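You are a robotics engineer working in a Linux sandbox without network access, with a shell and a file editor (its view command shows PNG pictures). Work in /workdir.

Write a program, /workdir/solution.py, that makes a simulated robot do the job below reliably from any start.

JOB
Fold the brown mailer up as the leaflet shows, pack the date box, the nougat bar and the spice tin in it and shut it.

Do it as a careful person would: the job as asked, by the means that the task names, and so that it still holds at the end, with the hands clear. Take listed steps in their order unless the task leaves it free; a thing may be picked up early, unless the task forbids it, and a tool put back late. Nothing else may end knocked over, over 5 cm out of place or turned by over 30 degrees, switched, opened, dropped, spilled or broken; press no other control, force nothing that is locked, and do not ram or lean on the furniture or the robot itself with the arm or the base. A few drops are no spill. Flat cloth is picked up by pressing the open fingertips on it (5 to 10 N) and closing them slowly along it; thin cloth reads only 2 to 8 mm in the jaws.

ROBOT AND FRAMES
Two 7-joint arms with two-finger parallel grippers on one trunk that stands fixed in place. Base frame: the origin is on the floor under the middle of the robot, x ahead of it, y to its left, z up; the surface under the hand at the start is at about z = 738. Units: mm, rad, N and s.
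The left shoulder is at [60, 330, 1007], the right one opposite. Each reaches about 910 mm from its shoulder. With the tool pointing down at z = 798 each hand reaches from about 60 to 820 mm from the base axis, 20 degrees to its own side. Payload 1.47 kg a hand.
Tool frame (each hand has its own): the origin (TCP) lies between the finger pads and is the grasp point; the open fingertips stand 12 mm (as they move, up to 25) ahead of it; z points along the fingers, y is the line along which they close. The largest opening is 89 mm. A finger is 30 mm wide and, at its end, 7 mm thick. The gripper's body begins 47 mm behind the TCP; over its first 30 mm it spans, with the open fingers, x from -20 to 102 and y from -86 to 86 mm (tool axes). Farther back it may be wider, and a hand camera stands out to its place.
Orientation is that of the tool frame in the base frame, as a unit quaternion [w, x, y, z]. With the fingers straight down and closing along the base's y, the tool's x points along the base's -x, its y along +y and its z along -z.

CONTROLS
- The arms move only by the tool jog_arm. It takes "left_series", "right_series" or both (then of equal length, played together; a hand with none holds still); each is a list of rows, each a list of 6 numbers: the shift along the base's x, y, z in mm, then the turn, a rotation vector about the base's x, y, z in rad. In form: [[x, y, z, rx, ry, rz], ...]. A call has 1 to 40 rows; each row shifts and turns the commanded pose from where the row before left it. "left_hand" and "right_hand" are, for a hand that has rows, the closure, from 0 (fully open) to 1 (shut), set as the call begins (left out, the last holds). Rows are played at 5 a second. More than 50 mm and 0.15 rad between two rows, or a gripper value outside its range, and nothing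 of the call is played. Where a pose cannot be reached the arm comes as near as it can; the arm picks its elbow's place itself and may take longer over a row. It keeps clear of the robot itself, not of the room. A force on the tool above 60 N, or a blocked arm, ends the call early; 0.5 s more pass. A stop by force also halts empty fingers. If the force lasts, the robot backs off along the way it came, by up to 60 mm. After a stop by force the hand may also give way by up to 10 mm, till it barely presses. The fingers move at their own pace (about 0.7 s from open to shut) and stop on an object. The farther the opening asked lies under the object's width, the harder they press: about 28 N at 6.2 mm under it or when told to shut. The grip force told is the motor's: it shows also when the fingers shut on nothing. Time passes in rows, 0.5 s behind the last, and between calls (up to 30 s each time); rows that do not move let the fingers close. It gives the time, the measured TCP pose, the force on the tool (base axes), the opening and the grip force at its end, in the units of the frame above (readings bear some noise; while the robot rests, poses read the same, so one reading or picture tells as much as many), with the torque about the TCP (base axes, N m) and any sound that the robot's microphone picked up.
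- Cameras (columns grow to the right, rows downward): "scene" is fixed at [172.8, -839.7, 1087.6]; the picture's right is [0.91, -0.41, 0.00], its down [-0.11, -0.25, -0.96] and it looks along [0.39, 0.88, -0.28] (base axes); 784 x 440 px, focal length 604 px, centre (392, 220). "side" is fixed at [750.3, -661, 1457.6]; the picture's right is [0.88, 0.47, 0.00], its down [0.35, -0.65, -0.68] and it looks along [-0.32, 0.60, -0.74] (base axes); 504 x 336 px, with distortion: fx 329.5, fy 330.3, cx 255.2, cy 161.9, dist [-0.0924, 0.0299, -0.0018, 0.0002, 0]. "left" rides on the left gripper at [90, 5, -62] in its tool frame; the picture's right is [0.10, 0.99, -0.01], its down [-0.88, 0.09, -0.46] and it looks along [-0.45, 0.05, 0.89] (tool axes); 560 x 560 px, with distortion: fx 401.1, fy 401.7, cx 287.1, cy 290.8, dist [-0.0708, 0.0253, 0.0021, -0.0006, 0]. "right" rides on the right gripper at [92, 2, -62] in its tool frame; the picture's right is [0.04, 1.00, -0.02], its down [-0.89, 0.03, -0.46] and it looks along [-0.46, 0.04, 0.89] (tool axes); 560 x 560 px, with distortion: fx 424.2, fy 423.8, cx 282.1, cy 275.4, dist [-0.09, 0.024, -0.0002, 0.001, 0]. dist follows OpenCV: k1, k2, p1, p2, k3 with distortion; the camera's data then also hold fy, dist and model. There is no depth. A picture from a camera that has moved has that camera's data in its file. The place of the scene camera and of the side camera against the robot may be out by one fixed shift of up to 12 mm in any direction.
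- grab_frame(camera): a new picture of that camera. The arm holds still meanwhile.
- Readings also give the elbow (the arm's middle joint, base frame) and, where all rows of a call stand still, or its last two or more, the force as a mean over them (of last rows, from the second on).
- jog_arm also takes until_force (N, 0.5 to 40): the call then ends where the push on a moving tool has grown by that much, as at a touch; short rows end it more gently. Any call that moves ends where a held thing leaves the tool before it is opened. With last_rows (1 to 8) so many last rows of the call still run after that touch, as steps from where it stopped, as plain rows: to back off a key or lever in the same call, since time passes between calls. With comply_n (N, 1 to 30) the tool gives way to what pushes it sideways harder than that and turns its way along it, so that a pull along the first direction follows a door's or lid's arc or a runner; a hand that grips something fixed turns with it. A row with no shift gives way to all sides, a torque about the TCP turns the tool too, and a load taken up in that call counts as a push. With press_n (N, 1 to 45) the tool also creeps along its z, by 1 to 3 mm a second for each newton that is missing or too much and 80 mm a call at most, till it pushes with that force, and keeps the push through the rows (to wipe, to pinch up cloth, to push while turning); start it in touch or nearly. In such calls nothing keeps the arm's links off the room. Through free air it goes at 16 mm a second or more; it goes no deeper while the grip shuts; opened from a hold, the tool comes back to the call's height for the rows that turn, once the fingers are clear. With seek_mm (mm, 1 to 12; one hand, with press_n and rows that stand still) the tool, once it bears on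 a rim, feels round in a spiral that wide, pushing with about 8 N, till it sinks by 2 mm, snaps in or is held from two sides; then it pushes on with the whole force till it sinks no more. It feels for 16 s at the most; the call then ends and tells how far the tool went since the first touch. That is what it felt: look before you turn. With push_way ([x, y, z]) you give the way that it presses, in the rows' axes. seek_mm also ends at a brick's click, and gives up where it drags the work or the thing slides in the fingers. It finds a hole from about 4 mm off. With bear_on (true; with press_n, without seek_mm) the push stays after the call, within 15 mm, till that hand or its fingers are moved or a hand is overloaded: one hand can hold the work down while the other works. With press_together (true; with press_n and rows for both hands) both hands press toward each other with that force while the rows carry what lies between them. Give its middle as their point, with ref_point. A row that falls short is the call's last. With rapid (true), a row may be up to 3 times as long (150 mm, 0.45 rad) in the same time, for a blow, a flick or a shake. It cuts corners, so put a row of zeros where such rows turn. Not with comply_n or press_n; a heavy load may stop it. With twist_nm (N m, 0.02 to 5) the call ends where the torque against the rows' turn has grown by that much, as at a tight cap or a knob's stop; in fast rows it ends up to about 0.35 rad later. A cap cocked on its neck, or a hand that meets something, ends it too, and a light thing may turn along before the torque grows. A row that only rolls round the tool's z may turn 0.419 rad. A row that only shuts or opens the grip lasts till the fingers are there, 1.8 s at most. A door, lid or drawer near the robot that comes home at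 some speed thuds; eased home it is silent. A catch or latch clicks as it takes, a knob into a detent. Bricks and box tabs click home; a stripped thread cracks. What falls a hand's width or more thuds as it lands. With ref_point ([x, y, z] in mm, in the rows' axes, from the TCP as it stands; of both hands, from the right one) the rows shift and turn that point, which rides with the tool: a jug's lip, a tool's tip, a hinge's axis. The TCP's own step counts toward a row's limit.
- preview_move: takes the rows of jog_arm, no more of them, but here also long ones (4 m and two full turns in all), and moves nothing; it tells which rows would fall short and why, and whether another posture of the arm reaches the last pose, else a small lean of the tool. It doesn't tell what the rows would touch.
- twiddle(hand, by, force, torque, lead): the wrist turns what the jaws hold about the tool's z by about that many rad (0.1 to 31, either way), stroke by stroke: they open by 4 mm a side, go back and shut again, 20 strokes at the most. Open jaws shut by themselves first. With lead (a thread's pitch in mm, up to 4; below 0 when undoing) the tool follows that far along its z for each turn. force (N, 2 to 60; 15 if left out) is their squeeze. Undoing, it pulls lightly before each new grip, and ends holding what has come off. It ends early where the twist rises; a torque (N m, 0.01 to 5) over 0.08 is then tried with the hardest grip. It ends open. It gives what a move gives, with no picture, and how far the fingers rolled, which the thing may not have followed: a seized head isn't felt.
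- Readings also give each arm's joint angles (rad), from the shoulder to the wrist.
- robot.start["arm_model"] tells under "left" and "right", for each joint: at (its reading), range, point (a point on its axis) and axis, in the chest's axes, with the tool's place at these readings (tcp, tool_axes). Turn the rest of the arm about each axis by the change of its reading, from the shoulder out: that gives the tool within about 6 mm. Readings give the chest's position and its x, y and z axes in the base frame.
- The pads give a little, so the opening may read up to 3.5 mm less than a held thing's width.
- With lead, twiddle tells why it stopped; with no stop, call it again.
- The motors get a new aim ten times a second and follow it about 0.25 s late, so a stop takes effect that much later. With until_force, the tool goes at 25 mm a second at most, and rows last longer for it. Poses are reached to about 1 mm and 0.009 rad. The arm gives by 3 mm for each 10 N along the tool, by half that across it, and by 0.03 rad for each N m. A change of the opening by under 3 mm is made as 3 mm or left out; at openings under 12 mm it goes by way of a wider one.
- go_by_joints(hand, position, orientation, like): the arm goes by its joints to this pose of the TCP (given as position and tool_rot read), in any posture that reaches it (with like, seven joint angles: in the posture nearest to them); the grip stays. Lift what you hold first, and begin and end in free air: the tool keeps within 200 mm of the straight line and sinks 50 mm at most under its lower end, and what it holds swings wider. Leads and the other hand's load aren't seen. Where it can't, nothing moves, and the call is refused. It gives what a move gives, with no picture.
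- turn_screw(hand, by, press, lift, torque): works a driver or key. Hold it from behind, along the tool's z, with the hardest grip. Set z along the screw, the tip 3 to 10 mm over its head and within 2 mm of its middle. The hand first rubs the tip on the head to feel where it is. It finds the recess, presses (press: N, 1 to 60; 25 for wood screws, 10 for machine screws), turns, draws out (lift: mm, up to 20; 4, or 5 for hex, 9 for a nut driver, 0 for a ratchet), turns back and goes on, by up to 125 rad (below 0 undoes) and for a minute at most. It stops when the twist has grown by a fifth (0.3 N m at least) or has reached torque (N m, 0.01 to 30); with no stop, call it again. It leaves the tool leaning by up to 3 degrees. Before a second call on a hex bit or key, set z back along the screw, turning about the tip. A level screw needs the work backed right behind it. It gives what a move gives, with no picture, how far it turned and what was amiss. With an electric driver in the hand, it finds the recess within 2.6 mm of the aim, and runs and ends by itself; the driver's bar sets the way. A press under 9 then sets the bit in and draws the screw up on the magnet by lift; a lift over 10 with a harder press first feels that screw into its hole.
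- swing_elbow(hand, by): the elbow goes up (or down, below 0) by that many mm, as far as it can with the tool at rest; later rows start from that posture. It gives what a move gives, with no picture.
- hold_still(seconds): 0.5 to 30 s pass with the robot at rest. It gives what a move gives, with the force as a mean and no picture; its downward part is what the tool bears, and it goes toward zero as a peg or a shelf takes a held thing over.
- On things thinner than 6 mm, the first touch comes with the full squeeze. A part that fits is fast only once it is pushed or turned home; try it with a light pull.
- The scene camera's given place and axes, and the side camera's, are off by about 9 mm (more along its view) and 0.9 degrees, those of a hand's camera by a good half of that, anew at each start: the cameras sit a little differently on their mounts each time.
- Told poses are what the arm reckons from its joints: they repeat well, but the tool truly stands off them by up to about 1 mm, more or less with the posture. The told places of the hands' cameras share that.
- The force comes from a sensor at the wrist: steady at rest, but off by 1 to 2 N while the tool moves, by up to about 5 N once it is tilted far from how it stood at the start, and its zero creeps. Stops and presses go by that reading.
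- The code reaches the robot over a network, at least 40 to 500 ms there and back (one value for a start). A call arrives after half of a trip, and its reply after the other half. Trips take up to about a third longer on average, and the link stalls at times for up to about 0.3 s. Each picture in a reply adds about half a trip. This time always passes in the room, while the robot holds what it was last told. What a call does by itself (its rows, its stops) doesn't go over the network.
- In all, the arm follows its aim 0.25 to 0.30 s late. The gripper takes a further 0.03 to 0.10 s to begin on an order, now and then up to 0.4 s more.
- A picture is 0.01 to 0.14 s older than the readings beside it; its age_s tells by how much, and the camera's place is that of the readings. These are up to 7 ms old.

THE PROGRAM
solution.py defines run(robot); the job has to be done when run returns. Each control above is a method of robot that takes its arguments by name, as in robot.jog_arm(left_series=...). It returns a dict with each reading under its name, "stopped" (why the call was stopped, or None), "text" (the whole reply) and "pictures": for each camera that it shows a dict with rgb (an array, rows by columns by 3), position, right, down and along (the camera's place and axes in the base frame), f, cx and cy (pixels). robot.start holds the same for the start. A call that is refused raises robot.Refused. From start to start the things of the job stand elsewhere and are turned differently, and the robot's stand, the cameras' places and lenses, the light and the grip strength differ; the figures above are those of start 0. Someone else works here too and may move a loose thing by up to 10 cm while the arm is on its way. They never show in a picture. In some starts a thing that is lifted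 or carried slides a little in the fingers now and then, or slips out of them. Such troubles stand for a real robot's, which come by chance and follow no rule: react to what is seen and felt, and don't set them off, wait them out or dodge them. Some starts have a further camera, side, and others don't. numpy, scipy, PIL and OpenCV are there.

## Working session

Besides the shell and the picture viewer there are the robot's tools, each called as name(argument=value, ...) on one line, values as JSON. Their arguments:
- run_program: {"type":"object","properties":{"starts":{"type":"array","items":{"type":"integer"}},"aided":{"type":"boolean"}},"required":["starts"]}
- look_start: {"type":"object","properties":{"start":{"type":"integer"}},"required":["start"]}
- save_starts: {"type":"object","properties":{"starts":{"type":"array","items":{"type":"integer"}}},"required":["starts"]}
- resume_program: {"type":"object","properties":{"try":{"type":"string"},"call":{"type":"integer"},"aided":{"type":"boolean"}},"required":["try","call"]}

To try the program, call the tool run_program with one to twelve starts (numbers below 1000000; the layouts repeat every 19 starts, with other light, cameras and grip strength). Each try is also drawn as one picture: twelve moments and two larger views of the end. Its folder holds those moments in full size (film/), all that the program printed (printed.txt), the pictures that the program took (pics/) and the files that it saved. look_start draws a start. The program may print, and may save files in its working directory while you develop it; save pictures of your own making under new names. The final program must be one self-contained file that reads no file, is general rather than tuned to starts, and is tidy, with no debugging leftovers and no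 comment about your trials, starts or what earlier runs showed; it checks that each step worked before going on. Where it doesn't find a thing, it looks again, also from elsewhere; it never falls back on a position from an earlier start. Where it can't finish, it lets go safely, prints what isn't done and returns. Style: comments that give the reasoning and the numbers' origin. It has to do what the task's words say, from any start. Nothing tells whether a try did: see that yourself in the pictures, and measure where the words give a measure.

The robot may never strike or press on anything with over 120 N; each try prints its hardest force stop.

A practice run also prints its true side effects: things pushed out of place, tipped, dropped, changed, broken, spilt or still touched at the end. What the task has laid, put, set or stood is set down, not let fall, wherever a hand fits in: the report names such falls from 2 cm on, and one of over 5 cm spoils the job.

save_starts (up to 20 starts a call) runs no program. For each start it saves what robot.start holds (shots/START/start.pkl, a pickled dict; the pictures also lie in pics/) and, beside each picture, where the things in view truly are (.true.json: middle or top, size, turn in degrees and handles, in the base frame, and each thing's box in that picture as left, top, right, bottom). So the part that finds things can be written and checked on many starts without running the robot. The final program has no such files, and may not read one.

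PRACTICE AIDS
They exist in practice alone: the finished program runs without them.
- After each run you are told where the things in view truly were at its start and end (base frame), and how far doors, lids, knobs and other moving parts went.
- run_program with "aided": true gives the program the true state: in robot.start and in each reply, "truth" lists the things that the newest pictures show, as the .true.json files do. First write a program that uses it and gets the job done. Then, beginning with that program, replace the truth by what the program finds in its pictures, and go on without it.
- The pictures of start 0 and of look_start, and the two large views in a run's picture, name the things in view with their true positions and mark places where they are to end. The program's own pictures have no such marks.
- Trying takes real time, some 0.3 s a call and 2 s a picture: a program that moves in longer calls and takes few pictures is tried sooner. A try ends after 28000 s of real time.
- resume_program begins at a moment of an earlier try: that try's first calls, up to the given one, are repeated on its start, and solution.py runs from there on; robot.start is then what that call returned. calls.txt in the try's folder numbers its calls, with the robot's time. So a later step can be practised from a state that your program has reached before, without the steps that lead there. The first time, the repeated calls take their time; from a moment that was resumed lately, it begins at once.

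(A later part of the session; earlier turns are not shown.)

```bash
cd /workdir && cat src/a_model.py src/c_hands.py
```

```text
"""Fold the brown mailer, pack the date box, the nougat bar and the spice tin, and shut it.

The flat blank is slid to a spot between the arms, lid toward the robot, so that each hand has
one side of it. From then on one hand holds the mailer while the other folds, in the leaflet's
order: front and back wall, ears, outer side walls, inner side walls, the lid's flaps. Then the
goods go in and the lid is shut. Card springs back, so a flap that has to stand by itself is bent
well past its place and held there for some seconds.

Mailer frame: the origin is under the middle of the bottom, x runs along the long side, y toward
the lid and z up. Lengths are in mm, angles in degrees, forces in N.
"""
from collections import namedtuple
from contextlib import suppress
from copy import deepcopy
from functools import partial
from itertools import product

import cv2
import numpy as np
from scipy.ndimage import binary_closing, distance_transform_edt, map_coordinates, uniform_filter1d
from scipy.optimize import least_squares
from scipy.spatial.transform import Rotation

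HANDS = ("left", "right")
SIDE = {"left": 1, "right": -1}
OTHER = {"left": "right", "right": "left"}


class Setback(Exception):
    """A step did not work; it can be tried again after a new look."""


def rotation(vector):
    return Rotation.from_rotvec(vector, degrees=True).as_matrix()


def cos_sin(angle):
    return np.cos(np.radians(angle)), np.sin(np.radians(angle))


def nearest(angle, to, period=360):
    """The angle, shifted by whole periods to lie as near as it can to another."""
    return to + (angle - to + period / 2) % period - period / 2


def rectangle(x0, x1, y0, y1):
    return [(x0, y0), (x1, y0), (x1, y1), (x0, y1)]


# ---------------------------------------------------------------------------------------------
# The mailer

# Measures of the die cut. The creases lie in the middle of the card's thickness.
CARD = 3.0
WALL_Y = 56.5        # creases of the front and the back wall
WALL = 59.0          # height of the front wall
EAR_X = 87.3         # creases of the ears, and the middle of a finished side wall
SIDE_X = 90.7        # creases of the outer side walls
WING_X = 79.5        # creases of the lid's wings
HINGE_Z = 59.4       # height of the lid's crease when the back wall stands
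LID = 110.0          # from the lid's crease to that of the tuck flap
RIM = 61.0           # height of the finished box
PIVOT = np.array([0.0, 49.0, 0.0])   # middle of the smallest circle (235 mm) round the blank

Panel = namedtuple("Panel", "parent hinge axis outline")


def die_cut():
    """The blank's panels, parents first. Left and right are those of the hand on that side."""
    tuck = [(75, 224.3), (75, 254.5), (72, 265.5), (64, 273.5), (53, 276.5)]
    ear = [(87.5, 59.5), (136, 59.7), (140, 64), (140, 97.5), (115, 111.5), (87.5, 113.3)]
    wing = [(79.5, 117.5), (87, 119), (95, 123), (104, 130), (115, 143), (128.5, 164),
            (128.5, 200.5), (79.5, 217.5)]
    panels = {
        "bottom": (None, (0, 0), (0, 0), rectangle(-SIDE_X, SIDE_X, -WALL_Y, WALL_Y)),
        "front": ("bottom", (0, -WALL_Y), (-1, 0), rectangle(-EAR_X, EAR_X, -115.5, -WALL_Y)),
        "back": ("bottom", (0, WALL_Y), (1, 0), rectangle(-EAR_X, EAR_X, WALL_Y, 114.4)),
        "lid": ("back", (0, 114.4), (1, 0), rectangle(-WING_X, WING_X, 114.4, 224.3)),
        "tuck": ("lid", (0, 224.3), (1, 0), tuck + [(-x, y) for x, y in tuck[::-1]]),
    }
    for hand, sign in SIDE.items():
        for name, parent, x, outline in (
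                ("front ear", "front", EAR_X, [(x, -y) for x, y in ear]),
                ("back ear", "back", EAR_X, ear),
                ("wing", "lid", WING_X, wing),
                ("outer", "bottom", SIDE_X, rectangle(SIDE_X, 148.8, -58.5, 58.5)),
                ("top", f"{hand} outer", 148.8, rectangle(148.8, 155.6, -54.5, 54.5)),
                ("inner", f"{hand} top", 155.6,
                 [(155.6, -54.5), (212.5, -51), (212.5, 51), (155.6, 54.5)])):
            panels[f"{hand} {name}"] = (parent, (sign * x, 0), (0, -sign),
                                        np.multiply(outline, (sign, 1)))
    return {name: Panel(parent, np.r_[hinge, 0.0], np.r_[axis, 0.0], np.array(outline, float))
            for name, (parent, hinge, axis, outline) in panels.items()}


PANELS = die_cut()
NAMES = list(PANELS)


def edge_samples(spacing=6.0):
    """Points along all edges of the flat panels: panel number, point, way along, way outward."""
    samples = []
    for number, panel in enumerate(PANELS.values()):
        corners = np.c_[panel.outline, np.zeros(len(panel.outline))]
        for a, b in zip(corners, np.roll(corners, -1, 0)):
            length = np.linalg.norm(b - a)
            along = (b - a) / length
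            outward = np.cross(along, (0, 0, 1))
            outward *= np.sign(outward @ (a - corners.mean(0)))
            count = max(1, round(length / spacing))
            samples += [(number, a + (b - a) * (k + 0.5) / count, along, outward)
                        for k in range(count)]
    return [np.array(column) for column in zip(*samples)]


EDGES = edge_samples()
Silhouette = namedtuple("Silhouette", "panel flat points outward")


class Mailer:
    """Where the mailer is believed to be, and how far each of its creases is folded."""

    def __init__(self, origin, yaw):
        self.origin = np.array(origin, float)
        self.yaw = yaw
        self.folds = dict.fromkeys(PANELS, 0.0)

    def to_base(self, points):
        return np.asarray(points) @ rotation((0, 0, self.yaw)).T + self.origin

    def from_base(self, points):
        return (np.asarray(points) - self.origin) @ rotation((0, 0, self.yaw))

    def frames(self):
        """For each panel, the turn and the shift that take it from the flat blank to its place."""
        frames = {None: (rotation((0, 0, self.yaw)), self.origin + (0, 0, CARD / 2))}
        creases = rotation([panel.axis * self.folds[name] for name, panel in PANELS.items()])
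        for (name, panel), crease in zip(PANELS.items(), creases):
            turn, shift = frames[panel.parent]
            frames[name] = (turn @ crease, shift + turn @ (panel.hinge - crease @ panel.hinge))
        return [np.array(column) for column in zip(*(frames[name] for name in PANELS))]

    def silhouette(self, eye):
        """The edge points that a camera at eye sees against the background."""
        panel, flat, along, outward = EDGES
        turns, shifts = self.frames()
        turn = turns[panel]
        points = np.einsum("nij,nj->ni", turn, flat) + shifts[panel]
        across = np.cross(np.einsum("nij,nj->ni", turn, along), points - eye)
        across /= np.linalg.norm(across, axis=1, keepdims=True)
        across *= np.where(np.einsum("nij,nj,ni->n", turn, outward, across) < 0, -1, 1)[:, None]
        # Of the card's two faces, the one that sticks out farther makes the silhouette.
        face = np.sign(np.sum(turn[:, :, 2] * across, axis=1, keepdims=True)) * CARD / 2
        points += face * turn[:, :, 2]
        free = np.ones(len(points), bool)
        for gap in (1.0, 4.0, 7.0):
            rays = points + gap * across - eye
            for other, other_turn, shift in zip(PANELS.values(), turns, shifts):
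                start, way = (eye - shift) @ other_turn, rays @ other_turn
                hit = start[:2] - way[:, :2] * start[2] / (way[:, 2:] + 1e-9)
                sides = np.roll(other.outline, -1, 0) - other.outline
                offset = hit[:, None] - other.outline
                left_of = sides[:, 0] * offset[..., 1] > sides[:, 1] * offset[..., 0]
                free &= left_of.any(1) & ~left_of.all(1)
        return Silhouette(panel[free], (flat + face * (0, 0, 1))[free], points[free], across[free])


# ---------------------------------------------------------------------------------------------
# Moving

SHOULDER = {"left": np.array([60.0, 330, 1007]), "right": np.array([60.0, -330, 1007])}
FULL = 88.7          # the largest opening
HALF_FINGER = 15.0   # half a finger's width
PAD = 6.5            # a fingertip's thickness; from 8 mm behind the tip on it is twice that


def tip_reach(opening):
    """How far the fingertips stand ahead of the TCP. The fingers swing on 55 mm links, which
    gives 12 mm when they are open and 24.4 mm when they are shut."""
    return np.sqrt(55.0 ** 2 - (opening / 2 - 9) ** 2) - 29.9


def pose(x, y, z, turn=0.0, lean=(0.0, 0.0), opening=0.0, point=(0.0, 0.0, 0.0)):
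    """A hand's pose as nine numbers that can be blended.

    x, y, z is where a point of the fingers is; point gives that point in the tool's axes, from
    the middle between the fingertips at this opening. The fingers point down with the camera
    toward the bearing turn; then the wrist is leaned toward +x and +y by lean."""
    return np.array([x, y, z, turn, *lean, point[0], point[1], point[2] + tip_reach(opening)])


def tool_frame(p):
    axes = rotation((-p[5], p[4], 0)) @ rotation((0, 0, p[3])) @ np.diag([1.0, -1, -1])
    return p[:3] - axes @ p[6:], axes


def turn_and_lean(axes, near):
    """The reverse of tool_frame; of the turns that are 360 apart, the one nearest to near."""
    up = -axes[:, 2]
    level = np.hypot(up[0], up[1])
    lean = np.degrees(np.arctan2(level, up[2])) * up[:2] / max(level, 1e-9)
    camera = rotation((lean[1], -lean[0], 0)) @ axes[:, 0]
    return nearest(np.degrees(np.arctan2(camera[1], camera[0])), near), lean


def raised(p, by):
    return p + by * np.eye(9)[2]


def bearing(hand, place):
    """From the shoulder to a place. With the camera turned this way the wrist is mid-range."""
    return np.degrees(np.arctan2(place[1] - SHOULDER[hand][1], place[0] - SHOULDER[hand][0]))


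def stretch(hand, p):
    """From the shoulder to the wrist joint, which the arm model has 247 mm behind the TCP and
    76 mm beside the tool's axis. The straight arm spans 644 mm."""
    tcp, axes = tool_frame(p)
    x, y, z = (SHOULDER[hand] - tcp) @ axes
    return np.hypot(np.hypot(x, y) - 76, z + 247)


class Hands:
    """Both arms, moved along paths of poses in the base frame."""

    def __init__(self, robot):
        self.robot = robot
        self.reading = robot.start
        self.clicks = 0
        # jog_arm takes steps from the commanded pose, so that pose is tracked here.
        self.aim = {hand: pose(0, 0, 0) for hand in HANDS}
        for hand in HANDS:
            self.resync(hand)

    def force(self, hand):
        return np.array(self.reading[f"{hand}_wrist_force"], float)

    def opening(self, hand):
        return self.reading[f"{hand}_gripper_width"]

    def squeeze(self, hand):
        return self.reading[f"{hand}_finger_force"]

    def measured(self, hand):
        """The measured pose, for the same point of the fingers as the last aim."""
        w, x, y, z = self.reading[f"{hand}_tool_rot"]
        axes = Rotation.from_quat([x, y, z, w]).as_matrix()
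        tcp = np.array(self.reading[f"{hand}_position"], float)
        # The last joint tells how far the wrist is wound, which the orientation alone doesn't.
        wound = SIDE[hand] * np.degrees(self.reading[f"{hand}_joint angles"][6])
        turn, lean = turn_and_lean(axes, bearing(hand, tcp) + wound)
        point = self.aim[hand][6:]
        return np.r_[tcp + axes @ point, turn, lean, point]

    def resync(self, hand):
        self.aim[hand] = self.measured(hand)

    def go_by_joints(self, hand, p, like):
        tcp, axes = tool_frame(p)
        x, y, z, w = Rotation.from_matrix(axes).as_quat().tolist()
        self.reading = self.robot.go_by_joints(hand=hand, position=tcp.tolist(),
                                               orientation=[w, x, y, z], like=like)
        self.resync(hand)

    def move(self, paths, openings=None, speed=150, **options):
        """Take each hand through its poses, at speed (mm/s) at most. True if a touch ended it."""
        track = {hand: [self.aim[hand]] for hand in paths}
        for goals in zip(*(np.atleast_2d(path) for path in paths.values())):
            # Rows are played at 5 a second and may turn by 8.6 degrees.
            legs = [(poses[-1], goal) for poses, goal in zip(track.values(), goals)]
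            rows = max(max(np.linalg.norm(tool_frame(b)[0] - tool_frame(a)[0]) / (speed / 5),
                           (abs(b[3] - a[3]) + np.linalg.norm(b[4:6] - a[4:6])) / 8.2, 1)
                       for a, b in legs)
            for poses, (a, b) in zip(track.values(), legs):
                poses += list(np.linspace(a, b, int(np.ceil(rows)) + 1)[1:])
        for hand, opening in (openings or {}).items():
            options[f"{hand}_hand"] = float(np.clip(1 - opening / FULL, 0, 1))
        ahead = {hand: poses[1:] for hand, poses in track.items()}
        stops = 0
        while any(ahead.values()):
            part = {hand: poses[:40] for hand, poses in ahead.items()}
            stopped = self.play(part, options)
            done = 40
            if stopped and "held thing left" in stopped and stops < 8:
                # This stop also comes when card slides off a finger that only pushed it, so the
                # path goes on; whoever carries something checks the opening.
                stops += 1
                done = int(np.argmin(sum(np.abs(np.array(poses) - self.aim[hand])[:, :6].sum(1)
                                         for hand, poses in part.items())))
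            elif stopped and "as was asked" in stopped:
                return True
            elif stopped:
                raise Setback(stopped)
            ahead = {hand: poses[done:] for hand, poses in ahead.items()}
        return False

    def play(self, part, options):
        """One call of jog_arm, a row for each pose. Gives why it ended early, or None."""
        series = {}
        for hand, poses in part.items():
            frames = [tool_frame(p) for p in [self.aim[hand]] + poses]
            series[f"{hand}_series"] = [
                np.r_[tcp - last_tcp, Rotation.from_matrix(axes @ last_axes.T).as_rotvec()].tolist()
                for (last_tcp, last_axes), (tcp, axes) in zip(frames, frames[1:])]
        self.reading = self.robot.jog_arm(**series, **options)
        self.clicks += self.reading["text"].count("click")
        stopped = self.reading["stopped"]
        if "out of reach" in self.reading["text"]:
            stopped = "a pose is out of reach"
        for hand, poses in part.items():
            self.aim[hand] = poses[-1]
            if stopped:
                self.resync(hand)
        return stopped

    def grip(self, hand, opening):
        self.move({hand: [self.aim[hand]] * 2}, {hand: opening})
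        return self.opening(hand)

    def bear_down(self, hand, force):
        """Press down, and keep pressing until this hand is moved again."""
        self.move({hand: [self.aim[hand]] * 5}, press_n=force, push_way=[0, 0, -1], bear_on=True)

    def lift(self, hand, by):
        """Straight up. A press has shifted the commanded pose, so it is read anew in free air."""
        self.move({hand: raised(self.aim[hand], by)})
        self.resync(hand)

    def wait(self, seconds):
        self.reading = self.robot.hold_still(seconds=seconds)
```

```bash
cd /workdir && cat src/f_fold.py
```

```text
# ---------------------------------------------------------------------------------------------
# Front wall, back wall and ears

def hold_down(bench, hand, x):
    """Pin the blank with the open fingertips. The hand leans outward to leave the middle free."""
    bench.go(hand, [bench.at(hand, x, 3, z, 90, (22, 0), 78, (HALF_FINGER, 0, 0))
                    for z in (100, 30, 18, 7)], 78)
    bench.hands.bear_down(hand, 35)


def release(bench, hand):
    bench.hands.lift(hand, 60)
    bench.rest(*HANDS)


def level_beside(bench, down):
    """Lower the right hand to the pose down. Gives the height at which its fingertips are sure
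    to meet the card's edge: just into the table, or lower where the card overhangs the table."""
    if bench.go("right", down, speed=15, until_force=3):
        return bench.where("right")[2] - 0.8
    return -6.0


def pry_front(bench):
    def finger(y, z):
        return bench.at("right", -18, y, z, 90, point=(0, -PAD, 0))

    bench.go("right", [finger(-125, z) for z in (120, 30, 8)], 0)
    low = level_beside(bench, finger(-124, -5))
    # The arm yields by 0.75 mm for each newton, so aiming 10 mm into the edge pushes with 13 N.
    into = 10 + 1.5 * bench.tries
    bench.go("right", [finger(-122, low), finger(into - WALL_Y - WALL, low)], speed=20)
    arc = [(cos_sin(angle), np.interp(angle, [25, 60], [into, 2])) for angle in range(5, 66, 5)]
    bench.go("right", [finger(push - WALL_Y - WALL * c, low + 56 * s) for (c, s), push in arc]
             + [finger(-105, 42), finger(-122, 40), finger(-125, 90)])


def pry_lid(bench):
    """The lid is taken at the tuck flap's side edge, where no crease can buckle under the push."""
    def finger(x, angle, low):
        c, s = cos_sin(angle)
        return bench.at("right", x, WALL_Y + 183 * c, low + 183 * s, 90,
                        point=(-HALF_FINGER, 0, 0))

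    bench.go("right", [bench.at("right", 130, 20, 100, 90), finger(84, 0, 40), finger(84, 0, 8)], 0)
    low = level_beside(bench, finger(84, 0, -6))
    into = 69 - 1.5 * bench.tries
    bench.go("right", [finger(82, 0, low), finger(into, 0, low)], speed=15)
    bench.go("right", [finger(into, angle, low) for angle in (*range(3, 52, 3), 42, 33, 25)]
             + [finger(90, 22, low), finger(130, 30, low)])


def lift_walls(bench):
    """No finger fits under flat card. But a pad that is pushed hard against the card's edge takes
    the edge up with it by friction, and the crease keeps enough of that bend for a finger."""
    creases = {"front": (0, 60), "back": (0, 40)}
    hold_down(bench, "left", 64)
    folds = bench.look("right", creases)
    if folds["front"] < 15:
        pry_front(bench)
    if folds["back"] < 7:
        pry_lid(bench)
    folds = bench.look("right", creases)
    release(bench, "left")
    if folds["front"] < 15 or folds["back"] < 7:
        raise Setback("the card's edge slid off the finger")


def sweep_front(bench, to):
    """The finger's smooth narrow side pushes; the camera is turned away from the leaflet."""
    def finger(y, z):
        return bench.at("right", -30, y, z, -180, point=(HALF_FINGER, 0, 0))

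    def behind(angle):
        c, s = cos_sin(angle)
        return finger(-WALL_Y - (WALL if angle < 90 else 42) * c - 1.5 * s, 1.5 + 42 * s - 1.5 * c)

    bench.go("right", [finger(-122, 130), finger(-122, 40), finger(-122, 10)], 0)
    bench.go("right", [behind(angle) for angle in np.linspace(20, to, 15)])
    bench.hands.wait(15)
    bench.go("right", [behind(angle) for angle in range(115, 54, -15)] + [finger(-110, 130)])


def sweep_back(bench, to):
    """The finger goes under the tuck flap's edge, raises the lid and slides down to the wall."""
    def finger(y, z, lean=0.0, depth=0.0):
        return bench.at("right", -30, y, z, 0, (0, lean), point=(HALF_FINGER, 0, -depth))

    def behind(angle):
        c, s = cos_sin(angle)
        radius = np.interp(angle, [50, 70, 90, 120], [219, 200, 195, 48])
        return finger(WALL_Y + radius * c + 1.5 * s, 1.5 + radius * s - 1.5 * c,
                      np.interp(angle, [15, 35, 55, 105, 130], [28, 38, 55, 55, 45]),
                      np.interp(angle, [50, 70], [20, 0]))

    bench.go("right", [bench.at("right", 200, 60, 200), bench.at("right", 170, 295, 130),
                       finger(300, 90, 20), finger(295, 36, 20, 20), finger(278, 36, 26, 20)], 0)
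    bench.go("right", [behind(angle) for angle in np.linspace(10, to, 25)])
    bench.hands.wait(15)
    bench.go("right", [behind(angle) for angle in range(125, 59, -5)]
             + [bench.at("right", 190, 160, 170, 0, (0, 20)), bench.at("right", 220, 0, 200)])


def fold_walls(bench):
    """Bent to 130 degrees and held, a wall stays at about 75. Any farther, and its flat ears
    would strike the side flaps."""
    creases = {"front": (0, 100), "back": (0, 100)}
    hold_down(bench, "left", 185)
    folds = bench.look("right", creases)
    if folds["front"] < 62:
        sweep_front(bench, 131)
        bench.mailer.folds["front"] = 75
    if folds["back"] < 62:
        sweep_back(bench, 130)
        bench.mailer.folds["back"] = 75
    folds = bench.look("right", creases)
    release(bench, "left")
    if min(folds["front"], folds["back"]) < 62:
        raise Setback("a wall doesn't stay up")


def sweep_ear(bench, hand, end):
    """Swing the front (end -1) or back (1) ear in to 150 degrees, from where it returns to 90.
    Behind the back ear the hand leans outward and then forward, to pass the lid's wing."""
    def finger(x, inward, z, angle=0):
        lean = np.interp(angle, [25, 80], [47, 0]), np.interp(angle, [40, 120], [0, -10])
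        return bench.at(hand, x, end * (WALL_Y - inward), z,
                        end * np.interp(angle, [30, 90, 130, 150], [0, 50, 50, 30]),
                        lean if end > 0 else (0, 0))

    def behind(angle, radius):
        c, s = cos_sin(angle)
        off = HALF_FINGER + CARD / 2
        return finger(EAR_X + radius * c + off * s, radius * s - off * c,
                      np.interp(angle, [120, 150], [21, 13]), angle)

    bench.go(hand, [finger(175, -56, 80), finger(165, -56, 21), finger(129, -56, 21)], 0)
    bench.go(hand, [behind(angle, np.interp(angle, [0, 90, 150], [43, 46, 40]))
                    for angle in range(-5, 156, 10)])
    bench.hands.wait(8)
    bench.go(hand, [behind(angle, 36) for angle in range(135, 59, -15)] + [finger(170, 0, 30)])


def fold_ears(bench, hand):
    ears = {f"{hand} front ear": -1, f"{hand} back ear": 1}
    creases = {"front": (50, 100), "back": (50, 100), **dict.fromkeys(ears, (0, 100))}
    hold_down(bench, OTHER[hand], 185)
    folds = bench.look(hand, creases)
    for ear, end in ears.items():
        if folds[ear] < 45:
            sweep_ear(bench, hand, end)
            bench.mailer.folds[ear] = 90
    bench.rest(hand)
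    folds = bench.look(hand, creases)
    release(bench, OTHER[hand])
    if min(folds[ear] for ear in ears) < 45:
        raise Setback("an ear still sticks out")


# ---------------------------------------------------------------------------------------------
# Side walls

def astride(bench, hand, x, z, opening, y=-4.0, lean=(0.0, 0.0)):
    """A pose with one finger inside a side wall and one outside."""
    return bench.at(hand, x, y, z, 0, lean, opening)


def draw_ears(bench, hand):
    """While the walls lean outward, their ears point upward. Two fingertips that run down the
    ears' sloping edges press them onto the bottom, and that draws both walls upright."""
    def fingers(z, opening):
        return bench.at(hand, EAR_X, 0, z, 90, opening=opening)

    bench.go(hand, [bench.at(hand, 170, -20, 130, 90), fingers(100, 56), fingers(80, 56)], 56)
    bench.go(hand, fingers(58, 56), speed=30)
    for opening, z in ((44, 54), (32, 50.5), (22, 47), (12, 44)):
        bench.go(hand, fingers(z, opening), opening)
    bench.mailer.folds.update({name: 90 for name in PANELS
                               if name in ("front", "back") or name.endswith("ear")})


def pinch_ears(bench, hand):
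    """The tips of both ears meet in the middle of the side, so one pinch holds both walls up."""
    fingers = partial(astride, bench, hand, EAR_X, y=0, lean=(0, -4))
    bench.go(hand, [astride(bench, hand, 170, 130, 40, -15), fingers(110, 40, y=-8),
                    fingers(30, 40)], 40)
    bench.go(hand, [fingers(30, 16)] * 2 + [fingers(5, 16)], 16, speed=60)
    bench.go(hand, [fingers(5, CARD)] * 2, 0)


def pinch_wall(bench, hand):
    bench.go(hand, [astride(bench, hand, EAR_X, z, 30) for z in (80, 72, 72, 9)], 30)
    bench.hands.grip(hand, 0)


def unpinch(bench, hand):
    bench.go(hand, [raised(bench.hands.aim[hand], 5)] * 2, 20)
    bench.hands.lift(hand, 120)


def flap_finger(bench, hand, x, z, lean, level=0.0):
    """Shut fingers against a side flap: the narrow side of the tips while they lie nearly level
    under it (level 1), the inner finger's back once it stands (level 0)."""
    return bench.at(hand, x, -8, z, -90 * level, (lean, 0),
                    point=(HALF_FINGER * level, PAD * (1 - level), 0))


def under_flap(bench, hand, angle):
    c, s = cos_sin(angle)
    return flap_finger(bench, hand, SIDE_X + 104 * c, 104 * s, np.interp(angle, [50, 90], [55, 30]),
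                       np.interp(angle, [50, 90], [1, 0]))


def raise_outer_wall(bench, hand):
    """The other hand, which holds the far side, tips the mailer by 9 degrees. That lifts the
    flap's end by 45 mm, so that the fingers get under it."""
    holder = OTHER[hand]
    level = bench.hands.aim[holder]
    outward = (bench.at(holder, 1, 0, 0) - bench.at(holder, 0, 0, 0))[:2]
    bench.go(hand, [bench.at(hand, 230, -8, 140, 0, (20, 0)), flap_finger(bench, hand, 232, 60, 55, 1),
                    flap_finger(bench, hand, 228, 29, 55, 1)], 0)
    if bench.mailer.folds[f"{hand} outer"] < 30:
        bench.go(holder, level + np.r_[outward, 1, 0, 9 * outward, 0, 0, 0])
    bench.go(hand, under_flap(bench, hand, 16))
    bench.hands.move({hand: under_flap(bench, hand, 30), holder: level})
    bench.hands.bear_down(holder, 15)
    bench.go(hand, [under_flap(bench, hand, angle) for angle in range(40, 91, 10)])


def roll_inner_wall(bench, hand):
    """Roll the standing flap over the ears, and pinch it until its tabs are in their slots."""
    def over(angle):
        c, s = cos_sin(angle)
        radius = np.interp(angle, [100, 170], [45, 38])
        return flap_finger(bench, hand, 88 + radius * c, RIM + radius * s,
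                           np.interp(angle, [100, 160], [30, 0]))

    fingers = partial(astride, bench, hand)
    clicks = bench.hands.clicks
    bench.go(hand, [over(angle) for angle in range(100, 176, 15)])
    bench.go(hand, fingers(84, 63, 60, -8), 60, speed=75)
    bench.go(hand, fingers(83, 42, 60, -8), speed=25, until_force=15)
    for inner, opening, z in ((50, 44, 36), (58, 36, 20), (61, 33, 8)):
        bench.go(hand, fingers(inner + opening / 2, z, opening), opening, speed=40)
    for _ in range(3):
        bench.go(hand, [fingers(x, 8, 20) for x in (80, 83, 85, 86, EAR_X, EAR_X)], 0)
        # Three layers of card are 10 mm thick. While the tabs drag on the bottom the jaws stay
        # wider than that, and rocking the hand frees them.
        for _ in range(3):
            if bench.hands.opening(hand) >= 11:
                bench.go(hand, [fingers(EAR_X, 9, 20, lean=(6, 0))] * 2 + [fingers(EAR_X, 8, 20)])
        bench.hands.grip(hand, 24)
        bench.go(hand, fingers(EAR_X, 72, 20))
        bench.go(hand, [fingers(86, 72, 0), fingers(86, 67, 0)], 0)
        bench.go(hand, fingers(86, 52, 0), speed=10, until_force=18)
        bench.go(hand, fingers(EAR_X, 72, 0))
        if bench.hands.clicks >= clicks + 2:
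            bench.mailer.folds.update({f"{hand} {part}": 90 for part in ("outer", "top", "inner")})
            return
        bench.go(hand, [fingers(80, z, 36) for z in (72, 72, 8)], 36, speed=60)
    raise Setback("the side wall's tabs didn't click home")


def fold_side_walls(bench):
    """Both outer walls go up, then both inner walls are rolled in. Until the first of them is
    locked, one hand or the other keeps front and back wall upright by the ears."""
    bench.look("left")
    if bench.mailer.folds["right inner"] < 90:
        draw_ears(bench, "left")
        pinch_ears(bench, "right")
        bench.hands.lift("left", 80)
        bench.look("left", views=(BESIDE,))
        raise_outer_wall(bench, "left")
        bench.go("left", [under_flap(bench, "left", angle) for angle in range(80, 29, -10)]
                 + [flap_finger(bench, "left", 230, 70, 55, 1), bench.at("left", *REST)])
        bench.mailer.folds["left outer"] = 40
        pinch_ears(bench, "left")
        unpinch(bench, "right")
        bench.look("right", {"left outer": (0, 90), "right outer": (0, 90)}, (BESIDE,))
        raise_outer_wall(bench, "right")
        roll_inner_wall(bench, "right")
    pinch_wall(bench, "right")
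    unpinch(bench, "left")
    bench.look("left", {"left outer": (0, 90)}, (BESIDE,))
    raise_outer_wall(bench, "left")
    roll_inner_wall(bench, "left")
    unpinch(bench, "right")
    bench.rest(*HANDS)


# ---------------------------------------------------------------------------------------------
# The lid's flaps

def hold_front(bench, hand):
    """Hold the box down by its front wall, where the hand is clear of the lid's flaps."""
    bench.go(hand, [bench.at(hand, 170, -70, 130, 60)]
             + [bench.at(hand, x, -WALL_Y, z, 90, (28, 0)) for x, z in ((55, 85), (46, 33))], 30)
    bench.hands.grip(hand, 0)
    bench.hands.bear_down(hand, 20)


def release_front(bench, hand):
    bench.go(hand, [raised(bench.hands.aim[hand], 8)] * 2, 30)
    bench.hands.lift(hand, 50)
    bench.go(hand, bench.at(hand, 200, -WALL_Y, 130, 90, (28, 0)))
    bench.rest(*HANDS)


def on_tuck(bench, hand, lid, tuck, away=0.0):
    """The pose that pinches the tuck flap from the side, with these angles of the two creases."""
    flap = rotation((lid + tuck, 0, 0))
    crease = np.array([0, WALL_Y, HINGE_Z]) + rotation((lid, 0, 0)) @ (0, 0, LID)
    turn, lean = turn_and_lean(flap @ tool_frame(pose(0, 0, 0, 180, (62, 0)))[1], 220)
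    return bench.at(hand, *(crease + flap @ (42 + away, 0, 29 + away / 2)), turn - 270, lean)


def bend_tuck(bench, hand):
    """Pinched and turned to 125 degrees, the tuck flap stays at about 73."""
    fingers = partial(on_tuck, bench, hand)
    bench.go(hand, [bench.at(hand, 200, 0, 200, -40, (30, 0)), fingers(0, 0, 70), fingers(0, 0)], 40)
    bench.hands.grip(hand, 0)
    bench.go(hand, [fingers(-12 * part, 125 * part) for part in np.linspace(0.1, 1, 10)])
    bench.hands.wait(8)
    bench.go(hand, [fingers(12 * part - 12, 125 - 50 * part) for part in np.linspace(0.2, 1, 5)])
    bench.hands.grip(hand, 20)
    bench.go(hand, fingers(0, 75, 85))
    bench.mailer.folds["tuck"] = 73


def bend_wing(bench, hand):
    """A level hand sweeps the wing forward and in. Then one finger reaches behind the lid and the
    jaws squeeze the wing against it to 150 degrees, from where it returns to 90."""
    def finger(out, forward, opening=0.0):
        return bench.at(hand, WING_X + out, WALL_Y - forward, 135, -90, (80, 0), opening,
                        (HALF_FINGER, -opening / 2, 0))

    def behind(angle, radius):
        # At first the wing's edge bears on the thick part of the finger, later on its tip.
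        c, s = cos_sin(angle)
        thick = np.interp(angle, [30, 50], [1, 0])
        return finger(radius * c + 1.5 * s - 8.5 * thick,
                      radius * s - 1.5 * c - np.interp(angle, [80, 100], [PAD, -PAD]) - PAD * thick
                      + np.interp(angle, [0, 20, 90], [0, 7, 0]))

    bench.go(hand, [bench.at(hand, 230, -50, 140, 0, (20, 0)), finger(110, 0), finger(70, -28),
                    finger(30, -28)], 0)
    bench.go(hand, [behind(angle, np.interp(angle, [30, 50, 80, 100], [40, 36, 40, 30]))
                    for angle in range(0, 136, 15)], speed=40)
    bench.go(hand, [behind(110, 32), finger(30, 36)], speed=60)
    bench.go(hand, [finger(30, 36, 56)] * 2, 56)
    bench.go(hand, [finger(10, 36, 56), finger(-12, 35, 56), finger(-30, 27, 56)], speed=40)
    gap = CARD + 30 * np.tan(np.radians(180 - 153))
    bench.go(hand, [finger(-30, 27, 36)] * 2, 36)
    bench.go(hand, [finger(-30, gap - CARD / 2, gap)] * 2, gap)
    bench.hands.wait(8)
    bench.go(hand, [finger(-30, 26, 36)] * 2, 36)
    bench.go(hand, [finger(-15, 30, 36), finger(10, 30, 36)], speed=50)
    bench.go(hand, finger(80, 30, 36))
    bench.mailer.folds[f"{hand} wing"] = 90


def lean_lid(bench, hand):
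    """The lid has to lean back by some 35 degrees for a hand with the date box to get past it."""
    fingers = partial(on_tuck, bench, hand)
    bench.go(hand, [fingers(0, 72, away) for away in (85, 50, 0)], 20)
    bench.hands.grip(hand, 0)
    bench.go(hand, [fingers(lid, 75) for lid in np.linspace(-10, -70, 7)])
    bench.hands.wait(5)
    bench.go(hand, [fingers(-55, 75), fingers(-40, 75)])
    bench.hands.grip(hand, 20)
    bench.go(hand, fingers(-40, 75, 100))
    bench.mailer.folds["lid"] = -37


def fold_lid_flaps(bench, hand):
    """The left hand bends the tuck flap and its wing; the right one its wing, and leans the lid."""
    creases = {"lid": (-50, 10), "tuck": (0, 100), f"{hand} wing": (0, 110)}
    bench.look(hand, creases, (BESIDE,))
    hold_front(bench, OTHER[hand])
    bench.look(hand, creases, (BESIDE,))
    if hand == "left":
        bend_tuck(bench, hand)
    bend_wing(bench, hand)
    if hand == "right":
        lean_lid(bench, hand)
    bench.go(hand, bench.at(hand, 230, -30, 160, -10, (20, 0)))
    bench.look(hand, creases, (BESIDE,))
    release_front(bench, OTHER[hand])
```

```bash
cd /workdir && cat src/d_bench.py src/g_run.py; cat dev/mk dev/sm dev/hook.py
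```

```text
# ---------------------------------------------------------------------------------------------
# The work place

# Both hands reach all round the mailer when its bottom lies here with the lid toward the robot.
SPOT = np.array([510.0, 0.0, 0.0])
SPOT_YAW = 90.0

# Places and turns of a hand in the mailer's frame.
REST = (230, -30, 150, 0)
ABOVE = (40, 0, 245, 0)
BESIDE = (150, 0, 245, 90)


class Bench:
    """What is known of the mailer and the goods, and moves in the mailer's frame."""

    def __init__(self, robot):
        self.robot = robot
        self.hands = Hands(robot)
        self.mailer = Mailer(SPOT + (0, 0, 738), SPOT_YAW)   # only the middle of the first search
        self.mounts = {hand: np.zeros(6) for hand in HANDS}
        self.goods = dict.fromkeys(GOODS)   # those still to be packed, and where they were seen
        self.overview = []
        self.tries = 0                      # how often the present step has failed

    @property
    def table(self):
        return self.mailer.origin[2]

    def at(self, hand, x, y, z, turn=0.0, lean=(0.0, 0.0), opening=0.0, point=(0.0, 0.0, 0.0)):
        """A pose in the mailer's frame, mirrored for the right hand, so that +x is always that
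        hand's own side. At turn 0 its camera is toward the front, at 90 outward."""
        side, yaw = SIDE[hand], self.mailer.yaw
        return pose(*self.mailer.to_base((side * x, y, z)), yaw - 90 + side * turn,
                    (rotation((0, 0, yaw)) @ (side * lean[0], lean[1], 0))[:2], opening,
                    (point[0], side * point[1], point[2]))

    def where(self, hand):
        """The measured place of the fingers, mirrored like the poses of at."""
        return self.mailer.from_base(self.hands.measured(hand)[:3]) * (SIDE[hand], 1, 1)

    def go(self, hand, path, opening=None, **options):
        openings = None if opening is None else {hand: opening}
        return self.hands.move({hand: path}, openings, **options)

    def rest(self, *hands):
        self.hands.move({hand: self.at(hand, *REST) for hand in hands}, speed=200)

    def picture(self, hand):
        return Picture(self.robot.grab_frame(camera=hand)["pictures"][hand], self.mounts[hand])

    def view(self, poses):
        """Pictures from these poses. Two still rows let the lagging arms come to rest."""
        self.hands.move({hand: [p] * 3 for hand, p in poses.items()}, dict.fromkeys(poses, FULL),
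                        speed=220)
        return [self.picture(hand) for hand in poses]

    def look(self, hand, creases=None, views=(ABOVE, BESIDE)):
        """Find the mailer anew, and the angles of these creases (each with its range)."""
        creases = creases or {}
        for view in views:
            pictures = self.view({hand: self.at(hand, *view)})
            guesses = [deepcopy(self.mailer) for _ in range(2)]
            search_mailer(guesses[1], pictures, (120, 120), 40)   # in case it was moved
            shares = []
            for guess in guesses:
                share = fit_mailer(guess, pictures)
                for name, (least, most) in creases.items():
                    guess.folds[name] = scan_crease(guess, pictures, name,
                                                    np.arange(least, most + 1, 4))[0]
                shares.append(fit_mailer(guess, pictures, list(creases)) if creases else share)
            best = int(shares[1] > shares[0] + 0.1)
            if shares[best] > 0.3:
                self.mailer = guesses[best]
                return self.mailer.folds
        raise Setback("the mailer doesn't show as it should")

    def survey(self, blank=False):
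        """Find the goods, and if asked the flat blank, from high above. Whatever doesn't show
        from the first places is looked for from further ones."""
        self.overview = []
        for places in (((520, 450), (520, 170)), ((350, 380), (640, 330))):
            for x, y in places:
                self.overview += self.view({hand: pose(x, side * y, self.table + 390, side * 90)
                                            for hand, side in SIDE.items()})
            missing = []
            if blank:
                self.mailer = Mailer(SPOT + (0, 0, self.table), SPOT_YAW)
                search_mailer(self.mailer, self.overview, (200, 340), 180)
                if fit_mailer(self.mailer, self.overview, tolerance=8) < 0.3:
                    missing.append("mailer")
            self.goods = {name: find_good(name, self.overview, self.table) for name in self.goods}
            missing += [name for name, good in self.goods.items() if good is None]
            if not missing:
                return
        raise Setback(f"not found: {', '.join(missing)}")

    def bare(self, places):
        """Whether the bare table showed at these places in the last survey."""
        points = np.insert(places, 2, self.table, axis=-1)
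        return np.any([picture.sample(picture.warmth, points) < -0.17
                       for picture in self.overview], axis=0)

    def let_go(self):
        """Free both hands from whatever they hold, and take them aside."""
        for hand in HANDS:
            self.hands.resync(hand)
            with suppress(Setback):
                self.hands.grip(hand, self.hands.opening(hand) + 14)
            if self.where(hand)[2] < 230:
                with suppress(Setback):
                    p = self.hands.aim[hand]
                    self.go(hand, p - np.r_[80 * tool_frame(p)[1][:, 2], np.zeros(6)], speed=80)
        for hand in HANDS:
            with suppress(Setback):
                x, y, z = self.where(hand)
                self.go(hand, [np.r_[self.at(hand, max(x, REST[0]), y, max(z, 120))[:3],
                                     self.hands.aim[hand][3:]], self.at(hand, *REST)])


# ---------------------------------------------------------------------------------------------
# Packing and shutting

def push_back(bench, hand):
    """The wide knuckles let the date box down only in the middle of the box. Fingers that open
    between it and the front wall then push it to the back, without pushing the box about."""
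    def fingers(y, z, lean, opening):
        return bench.at(hand, 0, y, z, turn, (0, lean), opening)

    turn = 90 * np.sign(SIDE[hand] * bench.hands.aim[hand][3])
    bench.go(hand, [fingers(-30, 75, 8, 0)] * 3 + [fingers(-37, 30, 8, 0)], 0)
    bench.go(hand, fingers(-37, 15, 8, 0), until_force=5)
    for opening, lean in ((14, 4), (35, 0)):
        bench.go(hand, [fingers(opening / 2 - 34 - lean / 2, 15, lean, opening)] * 2, opening)
    bench.go(hand, [fingers(-16, 15, 0, 26), fingers(-16, 90, 0, 26)], 26)


def pack(bench, name):
    """The date box lies at the back, the nougat bar before it and the tin on top of the two.
    That keeps all three clear of the wings and the tuck flap, which come down inside the walls."""
    y, floor = {"date box": (-3, CARD), "nougat bar": (-19, CARD),
                "spice tin": (10, CARD + GOODS_HEIGHT)}[name]
    hand = pick_up(bench, name)
    width = bench.goods[name].width
    lifted = bench.hands.aim[hand]
    bench.look(OTHER[hand], {"lid": (-60, 0)}, (BESIDE,))
    bench.rest(OTHER[hand])
    turn = 0 if name == "spice tin" else 90 * np.sign(SIDE[hand] * lifted[3] + 0.1)
    place = bench.at(hand, 0, y, floor + GRIP_Z, turn, opening=width)
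    high = RIM + GRIP_Z + 14
    bench.go(hand, [raised(lifted, 30), bench.at(hand, 220, -15, high, turn, opening=width),
                    bench.at(hand, 0, -15, high, turn, opening=width)], speed=120)
    bench.picture(hand)
    if not holds(bench, hand):
        raise Setback(f"the {name} slipped out of the fingers")
    bench.go(hand, raised(place, 30), speed=60)
    put_down(bench, hand, place, 14)
    bench.go(hand, raised(place, 75), speed=80)
    if name == "date box":
        push_back(bench, hand)
    del bench.goods[name]
    bench.go(hand, bench.at(hand, 40, -30, 200, turn))
    bench.look(hand, {"lid": (-60, 0)})
    bench.rest(hand)


def shut_lid(bench):
    """One hand lies on a side wall and holds the box. The other goes astride the lid's ridge:
    its rear finger brings the lid down, its front finger bends the tuck flap in past the front
    wall. Then both fingers press the lid home."""
    def holder(x, z):
        return bench.at("left", x, 0, z, -90, (82, 0), 50, (-HALF_FINGER, 0, 0))

    def rear(angle, along, opening, lean=0.0, off=0.0):
        """The rear fingertip on the lid, which is open by angle, this far along from its hinge."""
        c, s = cos_sin(angle)
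        off += CARD / 2
        return bench.at("right", 0, WALL_Y - along * c + off * s, HINGE_Z + along * s + off * c,
                        90, (0, lean), opening, (0, -opening / 2, 0))

    def straddle(angle, tuck):
        """So deep over the ridge that the front fingertip bends the tuck flap to this angle."""
        (c, s), (flap_c, flap_s) = cos_sin(angle), cos_sin(tuck - angle)
        depth = (56 - 1.5 / s - 1.5 / flap_s) / (c / s + flap_c / flap_s)
        return rear(angle, LID - (depth + 1.5 * c) / s, 56)

    wide = 90 - bench.look("right", {"lid": (-60, 0)}, (BESIDE,))["lid"]
    bench.hands.move({"left": [bench.at("left", 220, -30, 130, 0, (20, 0)), holder(130, 80),
                               holder(88, 68)],
                      "right": [bench.at("right", 150, 60, 260, 90), rear(wide, 190, FULL, 25, 15),
                                rear(wide, 90, FULL, 25, 15)]}, {"left": 50, "right": FULL})
    bench.hands.bear_down("left", 30)
    bench.go("right", [rear(angle, np.interp(angle, [38, 70], [93, 85]), FULL,
                            np.interp(angle, [70, 120], [0, 25]))
                       for angle in np.linspace(wide, 38, 10)], speed=60)
    bench.go("right", [rear(38, 93, 56)] * 2, 56)
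    bench.go("right", [straddle(38, tuck) for tuck in range(60, 121, 10)])
    bench.go("right", [straddle(angle, min(120, angle + 90)) for angle in (34, 30, 26, 22, 19)])
    bench.go("right", [rear(15, 65, 56), rear(10, 78, 56), rear(5, 92, 56)])
    for opening in (38, 20, 0):
        bench.go("right", rear(4, 92, opening), opening, speed=20)
    bench.go("right", rear(-5, 92, 0), speed=10, until_force=25)
    bench.hands.lift("right", 70)
    bench.hands.lift("left", 20)
    bench.go("left", holder(160, 110))
    bench.mailer.folds.update({"lid": 90, "tuck": 90})
    bench.look("right", {"lid": (40, 92)})
    bench.rest(*HANDS)


# ---------------------------------------------------------------------------------------------
# The job

STEPS = [("find the things", find_things),
         ("lay the blank out", lay_out),
         ("measure the blank", calibrate),
         ("lift the front wall and the lid", lift_walls),
         ("fold up the front and the back wall", fold_walls),
         ("fold in the right ears", partial(fold_ears, hand="right")),
         ("fold in the left ears", partial(fold_ears, hand="left")),
         ("fold the side walls", fold_side_walls),
         ("fold the tuck flap and the left wing", partial(fold_lid_flaps, hand="left")),
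         ("fold the right wing", partial(fold_lid_flaps, hand="right")),
         *((f"pack the {name}", partial(pack, name=name)) for name in GOODS),
         ("shut the lid", shut_lid)]


def run(robot):
    bench = Bench(robot)
    for number, (task, step) in enumerate(STEPS):
        for bench.tries in range(4):
            try:
                step(bench)
                break
            except (Setback, robot.Refused) as setback:
                print(f"Setback while trying to {task}: {setback}")
                bench.let_go()
        else:
            print("Not done:", "; ".join(task for task, _ in STEPS[number:]))
            return
    print("The mailer is folded, packed and shut.")
#!/usr/bin/env python3
"""mk [final] | mk [first=N] [last=N] [tries=N] [run=026_start3] [extra=file]"""
import sys,glob,json,os
os.chdir('/workdir'); s=''.join(open(f).read() for f in sorted(glob.glob('src/*.py')))
if sys.argv[1:]!=['final']:
    o=dict(a.split('=') for a in sys.argv[1:]); d={k:int(v) for k,v in o.items() if k in('first','last','tries')}
    if 'run' in o: d.update(json.load(open(glob.glob('runs/'+o['run']+'*')[0]+'/states.json'))[o['first']]); print('resume at call',d['call'])
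    s+='\n_DEV=%r\n'%d+open('dev/hook.py').read()
    if 'extra' in o: s+=open(o['extra']).read()
open('solution.py','w').write(s); compile(s,'solution.py','exec')
#!/bin/bash
# short summary of a run's logs: sm 036 [width]
for f in /workdir/runs/$1*/log.txt; do echo "--- $f"; grep "^==\|^##\|^@[0-9]* look\|^@[0-9]* calib\|heard\|OOR\|over 60\|blocked" $f | cut -c1-${2:-190}; done


# ======================= development hook (not part of the final program) =======================
import pickle as _pk, sys as _sys, json as _js, time as _tm
_LOG=open('log.txt','w',buffering=1); _print=print
def _log(*a): _print(*a,file=_LOG)
def print(*a): _print(*a); _log('##',*a)
_f=lambda v,d=0:'['+' '.join('%.*f'%(d,a) for a in v)+']'
_AB=lambda n:''.join(w[0] for w in n.split()).upper()
_TN={'front':'front wall','back':'back wall','lid':'lid','tuck':'tuck flap'}
for _h in HANDS:
    for _a,_b in (('front ear',)*2,('back ear',)*2,('wing','lid wing'),('outer','outer wall'),('top','wall top'),('inner','inner wall')): _TN[f'{_h} {_a}']=f'{OTHER[_h]} {_b}'
class _Stop(BaseException): pass
class _Proxy:
    def __init__(s,r): s.r=r; s.start=r.start; s.Refused=r.Refused; s.n=_DEV.get('call',0); s.b=None; s.T={}; s.pics=[]
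    def __getattr__(s,name):
        def call(**kw):
            s.n+=1; r=getattr(s.r,name)(**kw)
            fr=_sys._getframe(1); who=[]
            while fr:
                if fr.f_code.co_name not in('play','move','go','call','run','_run','<listcomp>','_step','_go','_look2','_look','_survey','view','picture'): who.append('%s:%d'%(fr.f_code.co_name,fr.f_lineno))
                fr=fr.f_back
            who=who[0] if who[0].split(':')[0] not in ('grip','lift','bear_down','wait','rest','look') else who[1]+'/'+who[0].split(':')[0]
            if name=='grab_frame':
                for t in r.get('truth') or []: s.T[t['name']]=t
                d=r['pictures'][kw['camera']]
                if d is not None:
                    s.pics.append(dict(n=s.n,who=who,cam=kw['camera'],data={k:v for k,v in d.items() if k!='rgb'},truth=r.get('truth'),state=_state(s.b),reading={k:v for k,v in s.b.hands.reading.items() if k not in('pictures','arm_model','truth')}))
                    _pk.dump(s.pics,open('pics.pkl','wb'))
                return r
            H=s.b.hands; old=H.reading; H.reading=r
            hs=[h for h in HANDS if h+'_series' in kw or kw.get('hand')==h] or HANDS
            ex=[l for l in r['text'].split('\n') if not l.startswith(('left_','right_','chest','time_s')) and 'joints allow' not in l]
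            ex=' | '.join(ex).replace("the force on the tool changed by as much as was asked; the commanded pose now lies on the row's line, as far along as the tool got",'touch').replace('out of reach, approached as far as the arm can','OOR').replace('; the commanded pose is now the measured one','')
            def tip(h):
                p=H.measured(h); t,R=tool_frame(p); return s.b.mailer.from_base(t+R[:,2]*tip_reach(np.clip(H.opening(h),0,FULL)))
            _log(' %d %s t%.0f'%(s.n,who,r['time_s']),*[h[0].upper()+_f(tip(h),1)+'F'+_f(H.force(h)@rotation((0,0,s.b.mailer.yaw)))+'w%.1f/%.2g'%(H.opening(h),r[h+'_finger_force']) for h in hs],ex[:260]); H.reading=old
            return r
        return call
def _state(b): return dict(origin=b.mailer.origin.tolist(),yaw=float(b.mailer.yaw),folds={k:float(v) for k,v in b.mailer.folds.items()},mounts={h:b.mounts[h].tolist() for h in HANDS},goods={k:g and [np.asarray(g.centre).tolist(),*map(float,g[1:])] for k,g in b.goods.items()})
def _truepose(T):
    A=[];B=[]
    for n,p in (('front wall',(0,-56.5)),('back wall',(0,56.5)),('left outer wall',(-90.7,0)),('right outer wall',(90.7,0))):
        if 'brown mailer '+n in T: A.append(p); B.append(T['brown mailer '+n]['pivot'][:2])
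    if 'brown mailer' in T: A.append((0,0)); B.append(T['brown mailer']['centre'][:2])
    if len(A)<2: return None
    a=np.array(A)@[1,1j]; b=np.array(B)@[1,1j]; r=np.vdot(a-a.mean(),b-b.mean()); r/=abs(r); o=b.mean()-r*a.mean()
    return o.real,o.imag,nearest(np.degrees(np.angle(r)),90)
def _report(b,tag):
    T=b.robot.T; m=b.mailer; tp=_truepose(T)
    fo=[(n,v,T.get('brown mailer '+_TN.get(n,'-'),{}).get('now')) for n,v in m.folds.items()]
    _log('@%d'%b.robot.n,tag,_f([*m.origin,m.yaw],1),'err'+_f(np.r_[m.origin[:2],m.yaw]-tp,1) if tp else '','sh'+_f(_SH,2),' '.join('%s=%.0f%s'%(_AB(n),v,'' if t is None else '(%.0f)'%t) for n,v,t in fo if (abs(v)>2 or abs(t or 0)>2) and not(v==90 and abs((t or 90)-90)<4))); _SH.clear()
_SH=[]; _fit=fit_mailer
def fit_mailer(*a,**k): r=_fit(*a,**k); _SH.append(r); return r
_fg=find_good
def find_good(name,*a,**k):
    g=_fg(name,*a,**k); t=_P.T.get(name)
    _log('@%d'%_P.n,name,g and _f([*g.centre,*g[1:]]),'err'+_f([*(g.centre-t['centre'][:2]),nearest(g.yaw-t['yaw'],0,180)*(name!='spice tin'),g.length-t['size'][0],g.width-t['size'][1]],1) if g and t else ''); return g
_l=Bench.look
def _look(s,*a,**k):
    s.robot.T={}
    try: return _l(s,*a,**k)
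    finally: _report(s,'look')
Bench.look=_look; _s=Bench.survey
def _survey(s,*a,**k):
    s.robot.T={}
    try: return _s(s,*a,**k)
    finally: _report(s,'survey')
Bench.survey=_survey; _i=Bench.__init__
def _init(s,robot):
    _i(s,robot); robot.b=s; S=_DEV.get('state')
    if S:
        s.mailer=Mailer(S['origin'],S['yaw']); s.mailer.folds.update(S['folds'])
        for h in HANDS: s.mounts[h][:]=S['mounts'][h]
        s.goods={k:g and Good(np.array(g[0]),*g[1:]) for k,g in S['goods'].items()}
Bench.__init__=_init; _run=run; _STATES={}
def _step(i,task,f,b):
    if b.tries>=_DEV.get('tries',9): raise _Stop
    if not b.tries: _STATES[i]=dict(call=b.robot.n,state=_state(b)); _js.dump(_STATES,open('states.json','w'))
    _log('== %d %s (try %d) call %d t%.0f'%(i,task,b.tries,b.robot.n,b.hands.reading['time_s'])); f(b)
    if f in(calibrate,find_things): _report(b,'calib '+' '.join(_f(m,1) for m in b.mounts.values()))
def run(robot):
    global _P; _P=_Proxy(robot); t0=_tm.time()
    STEPS[:]=[(t,partial(_step,i,t,f)) for i,(t,f) in enumerate(STEPS)][_DEV.get('first',0):_DEV.get('last',99)+1]
    try: _run(_P)
    except _Stop: _log('## dev stop')
    _log('## end t%.0f real %.0f cpu %.0f'%(_P.b.hands.reading['time_s'],_tm.time()-t0,_tm.process_time()))
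```

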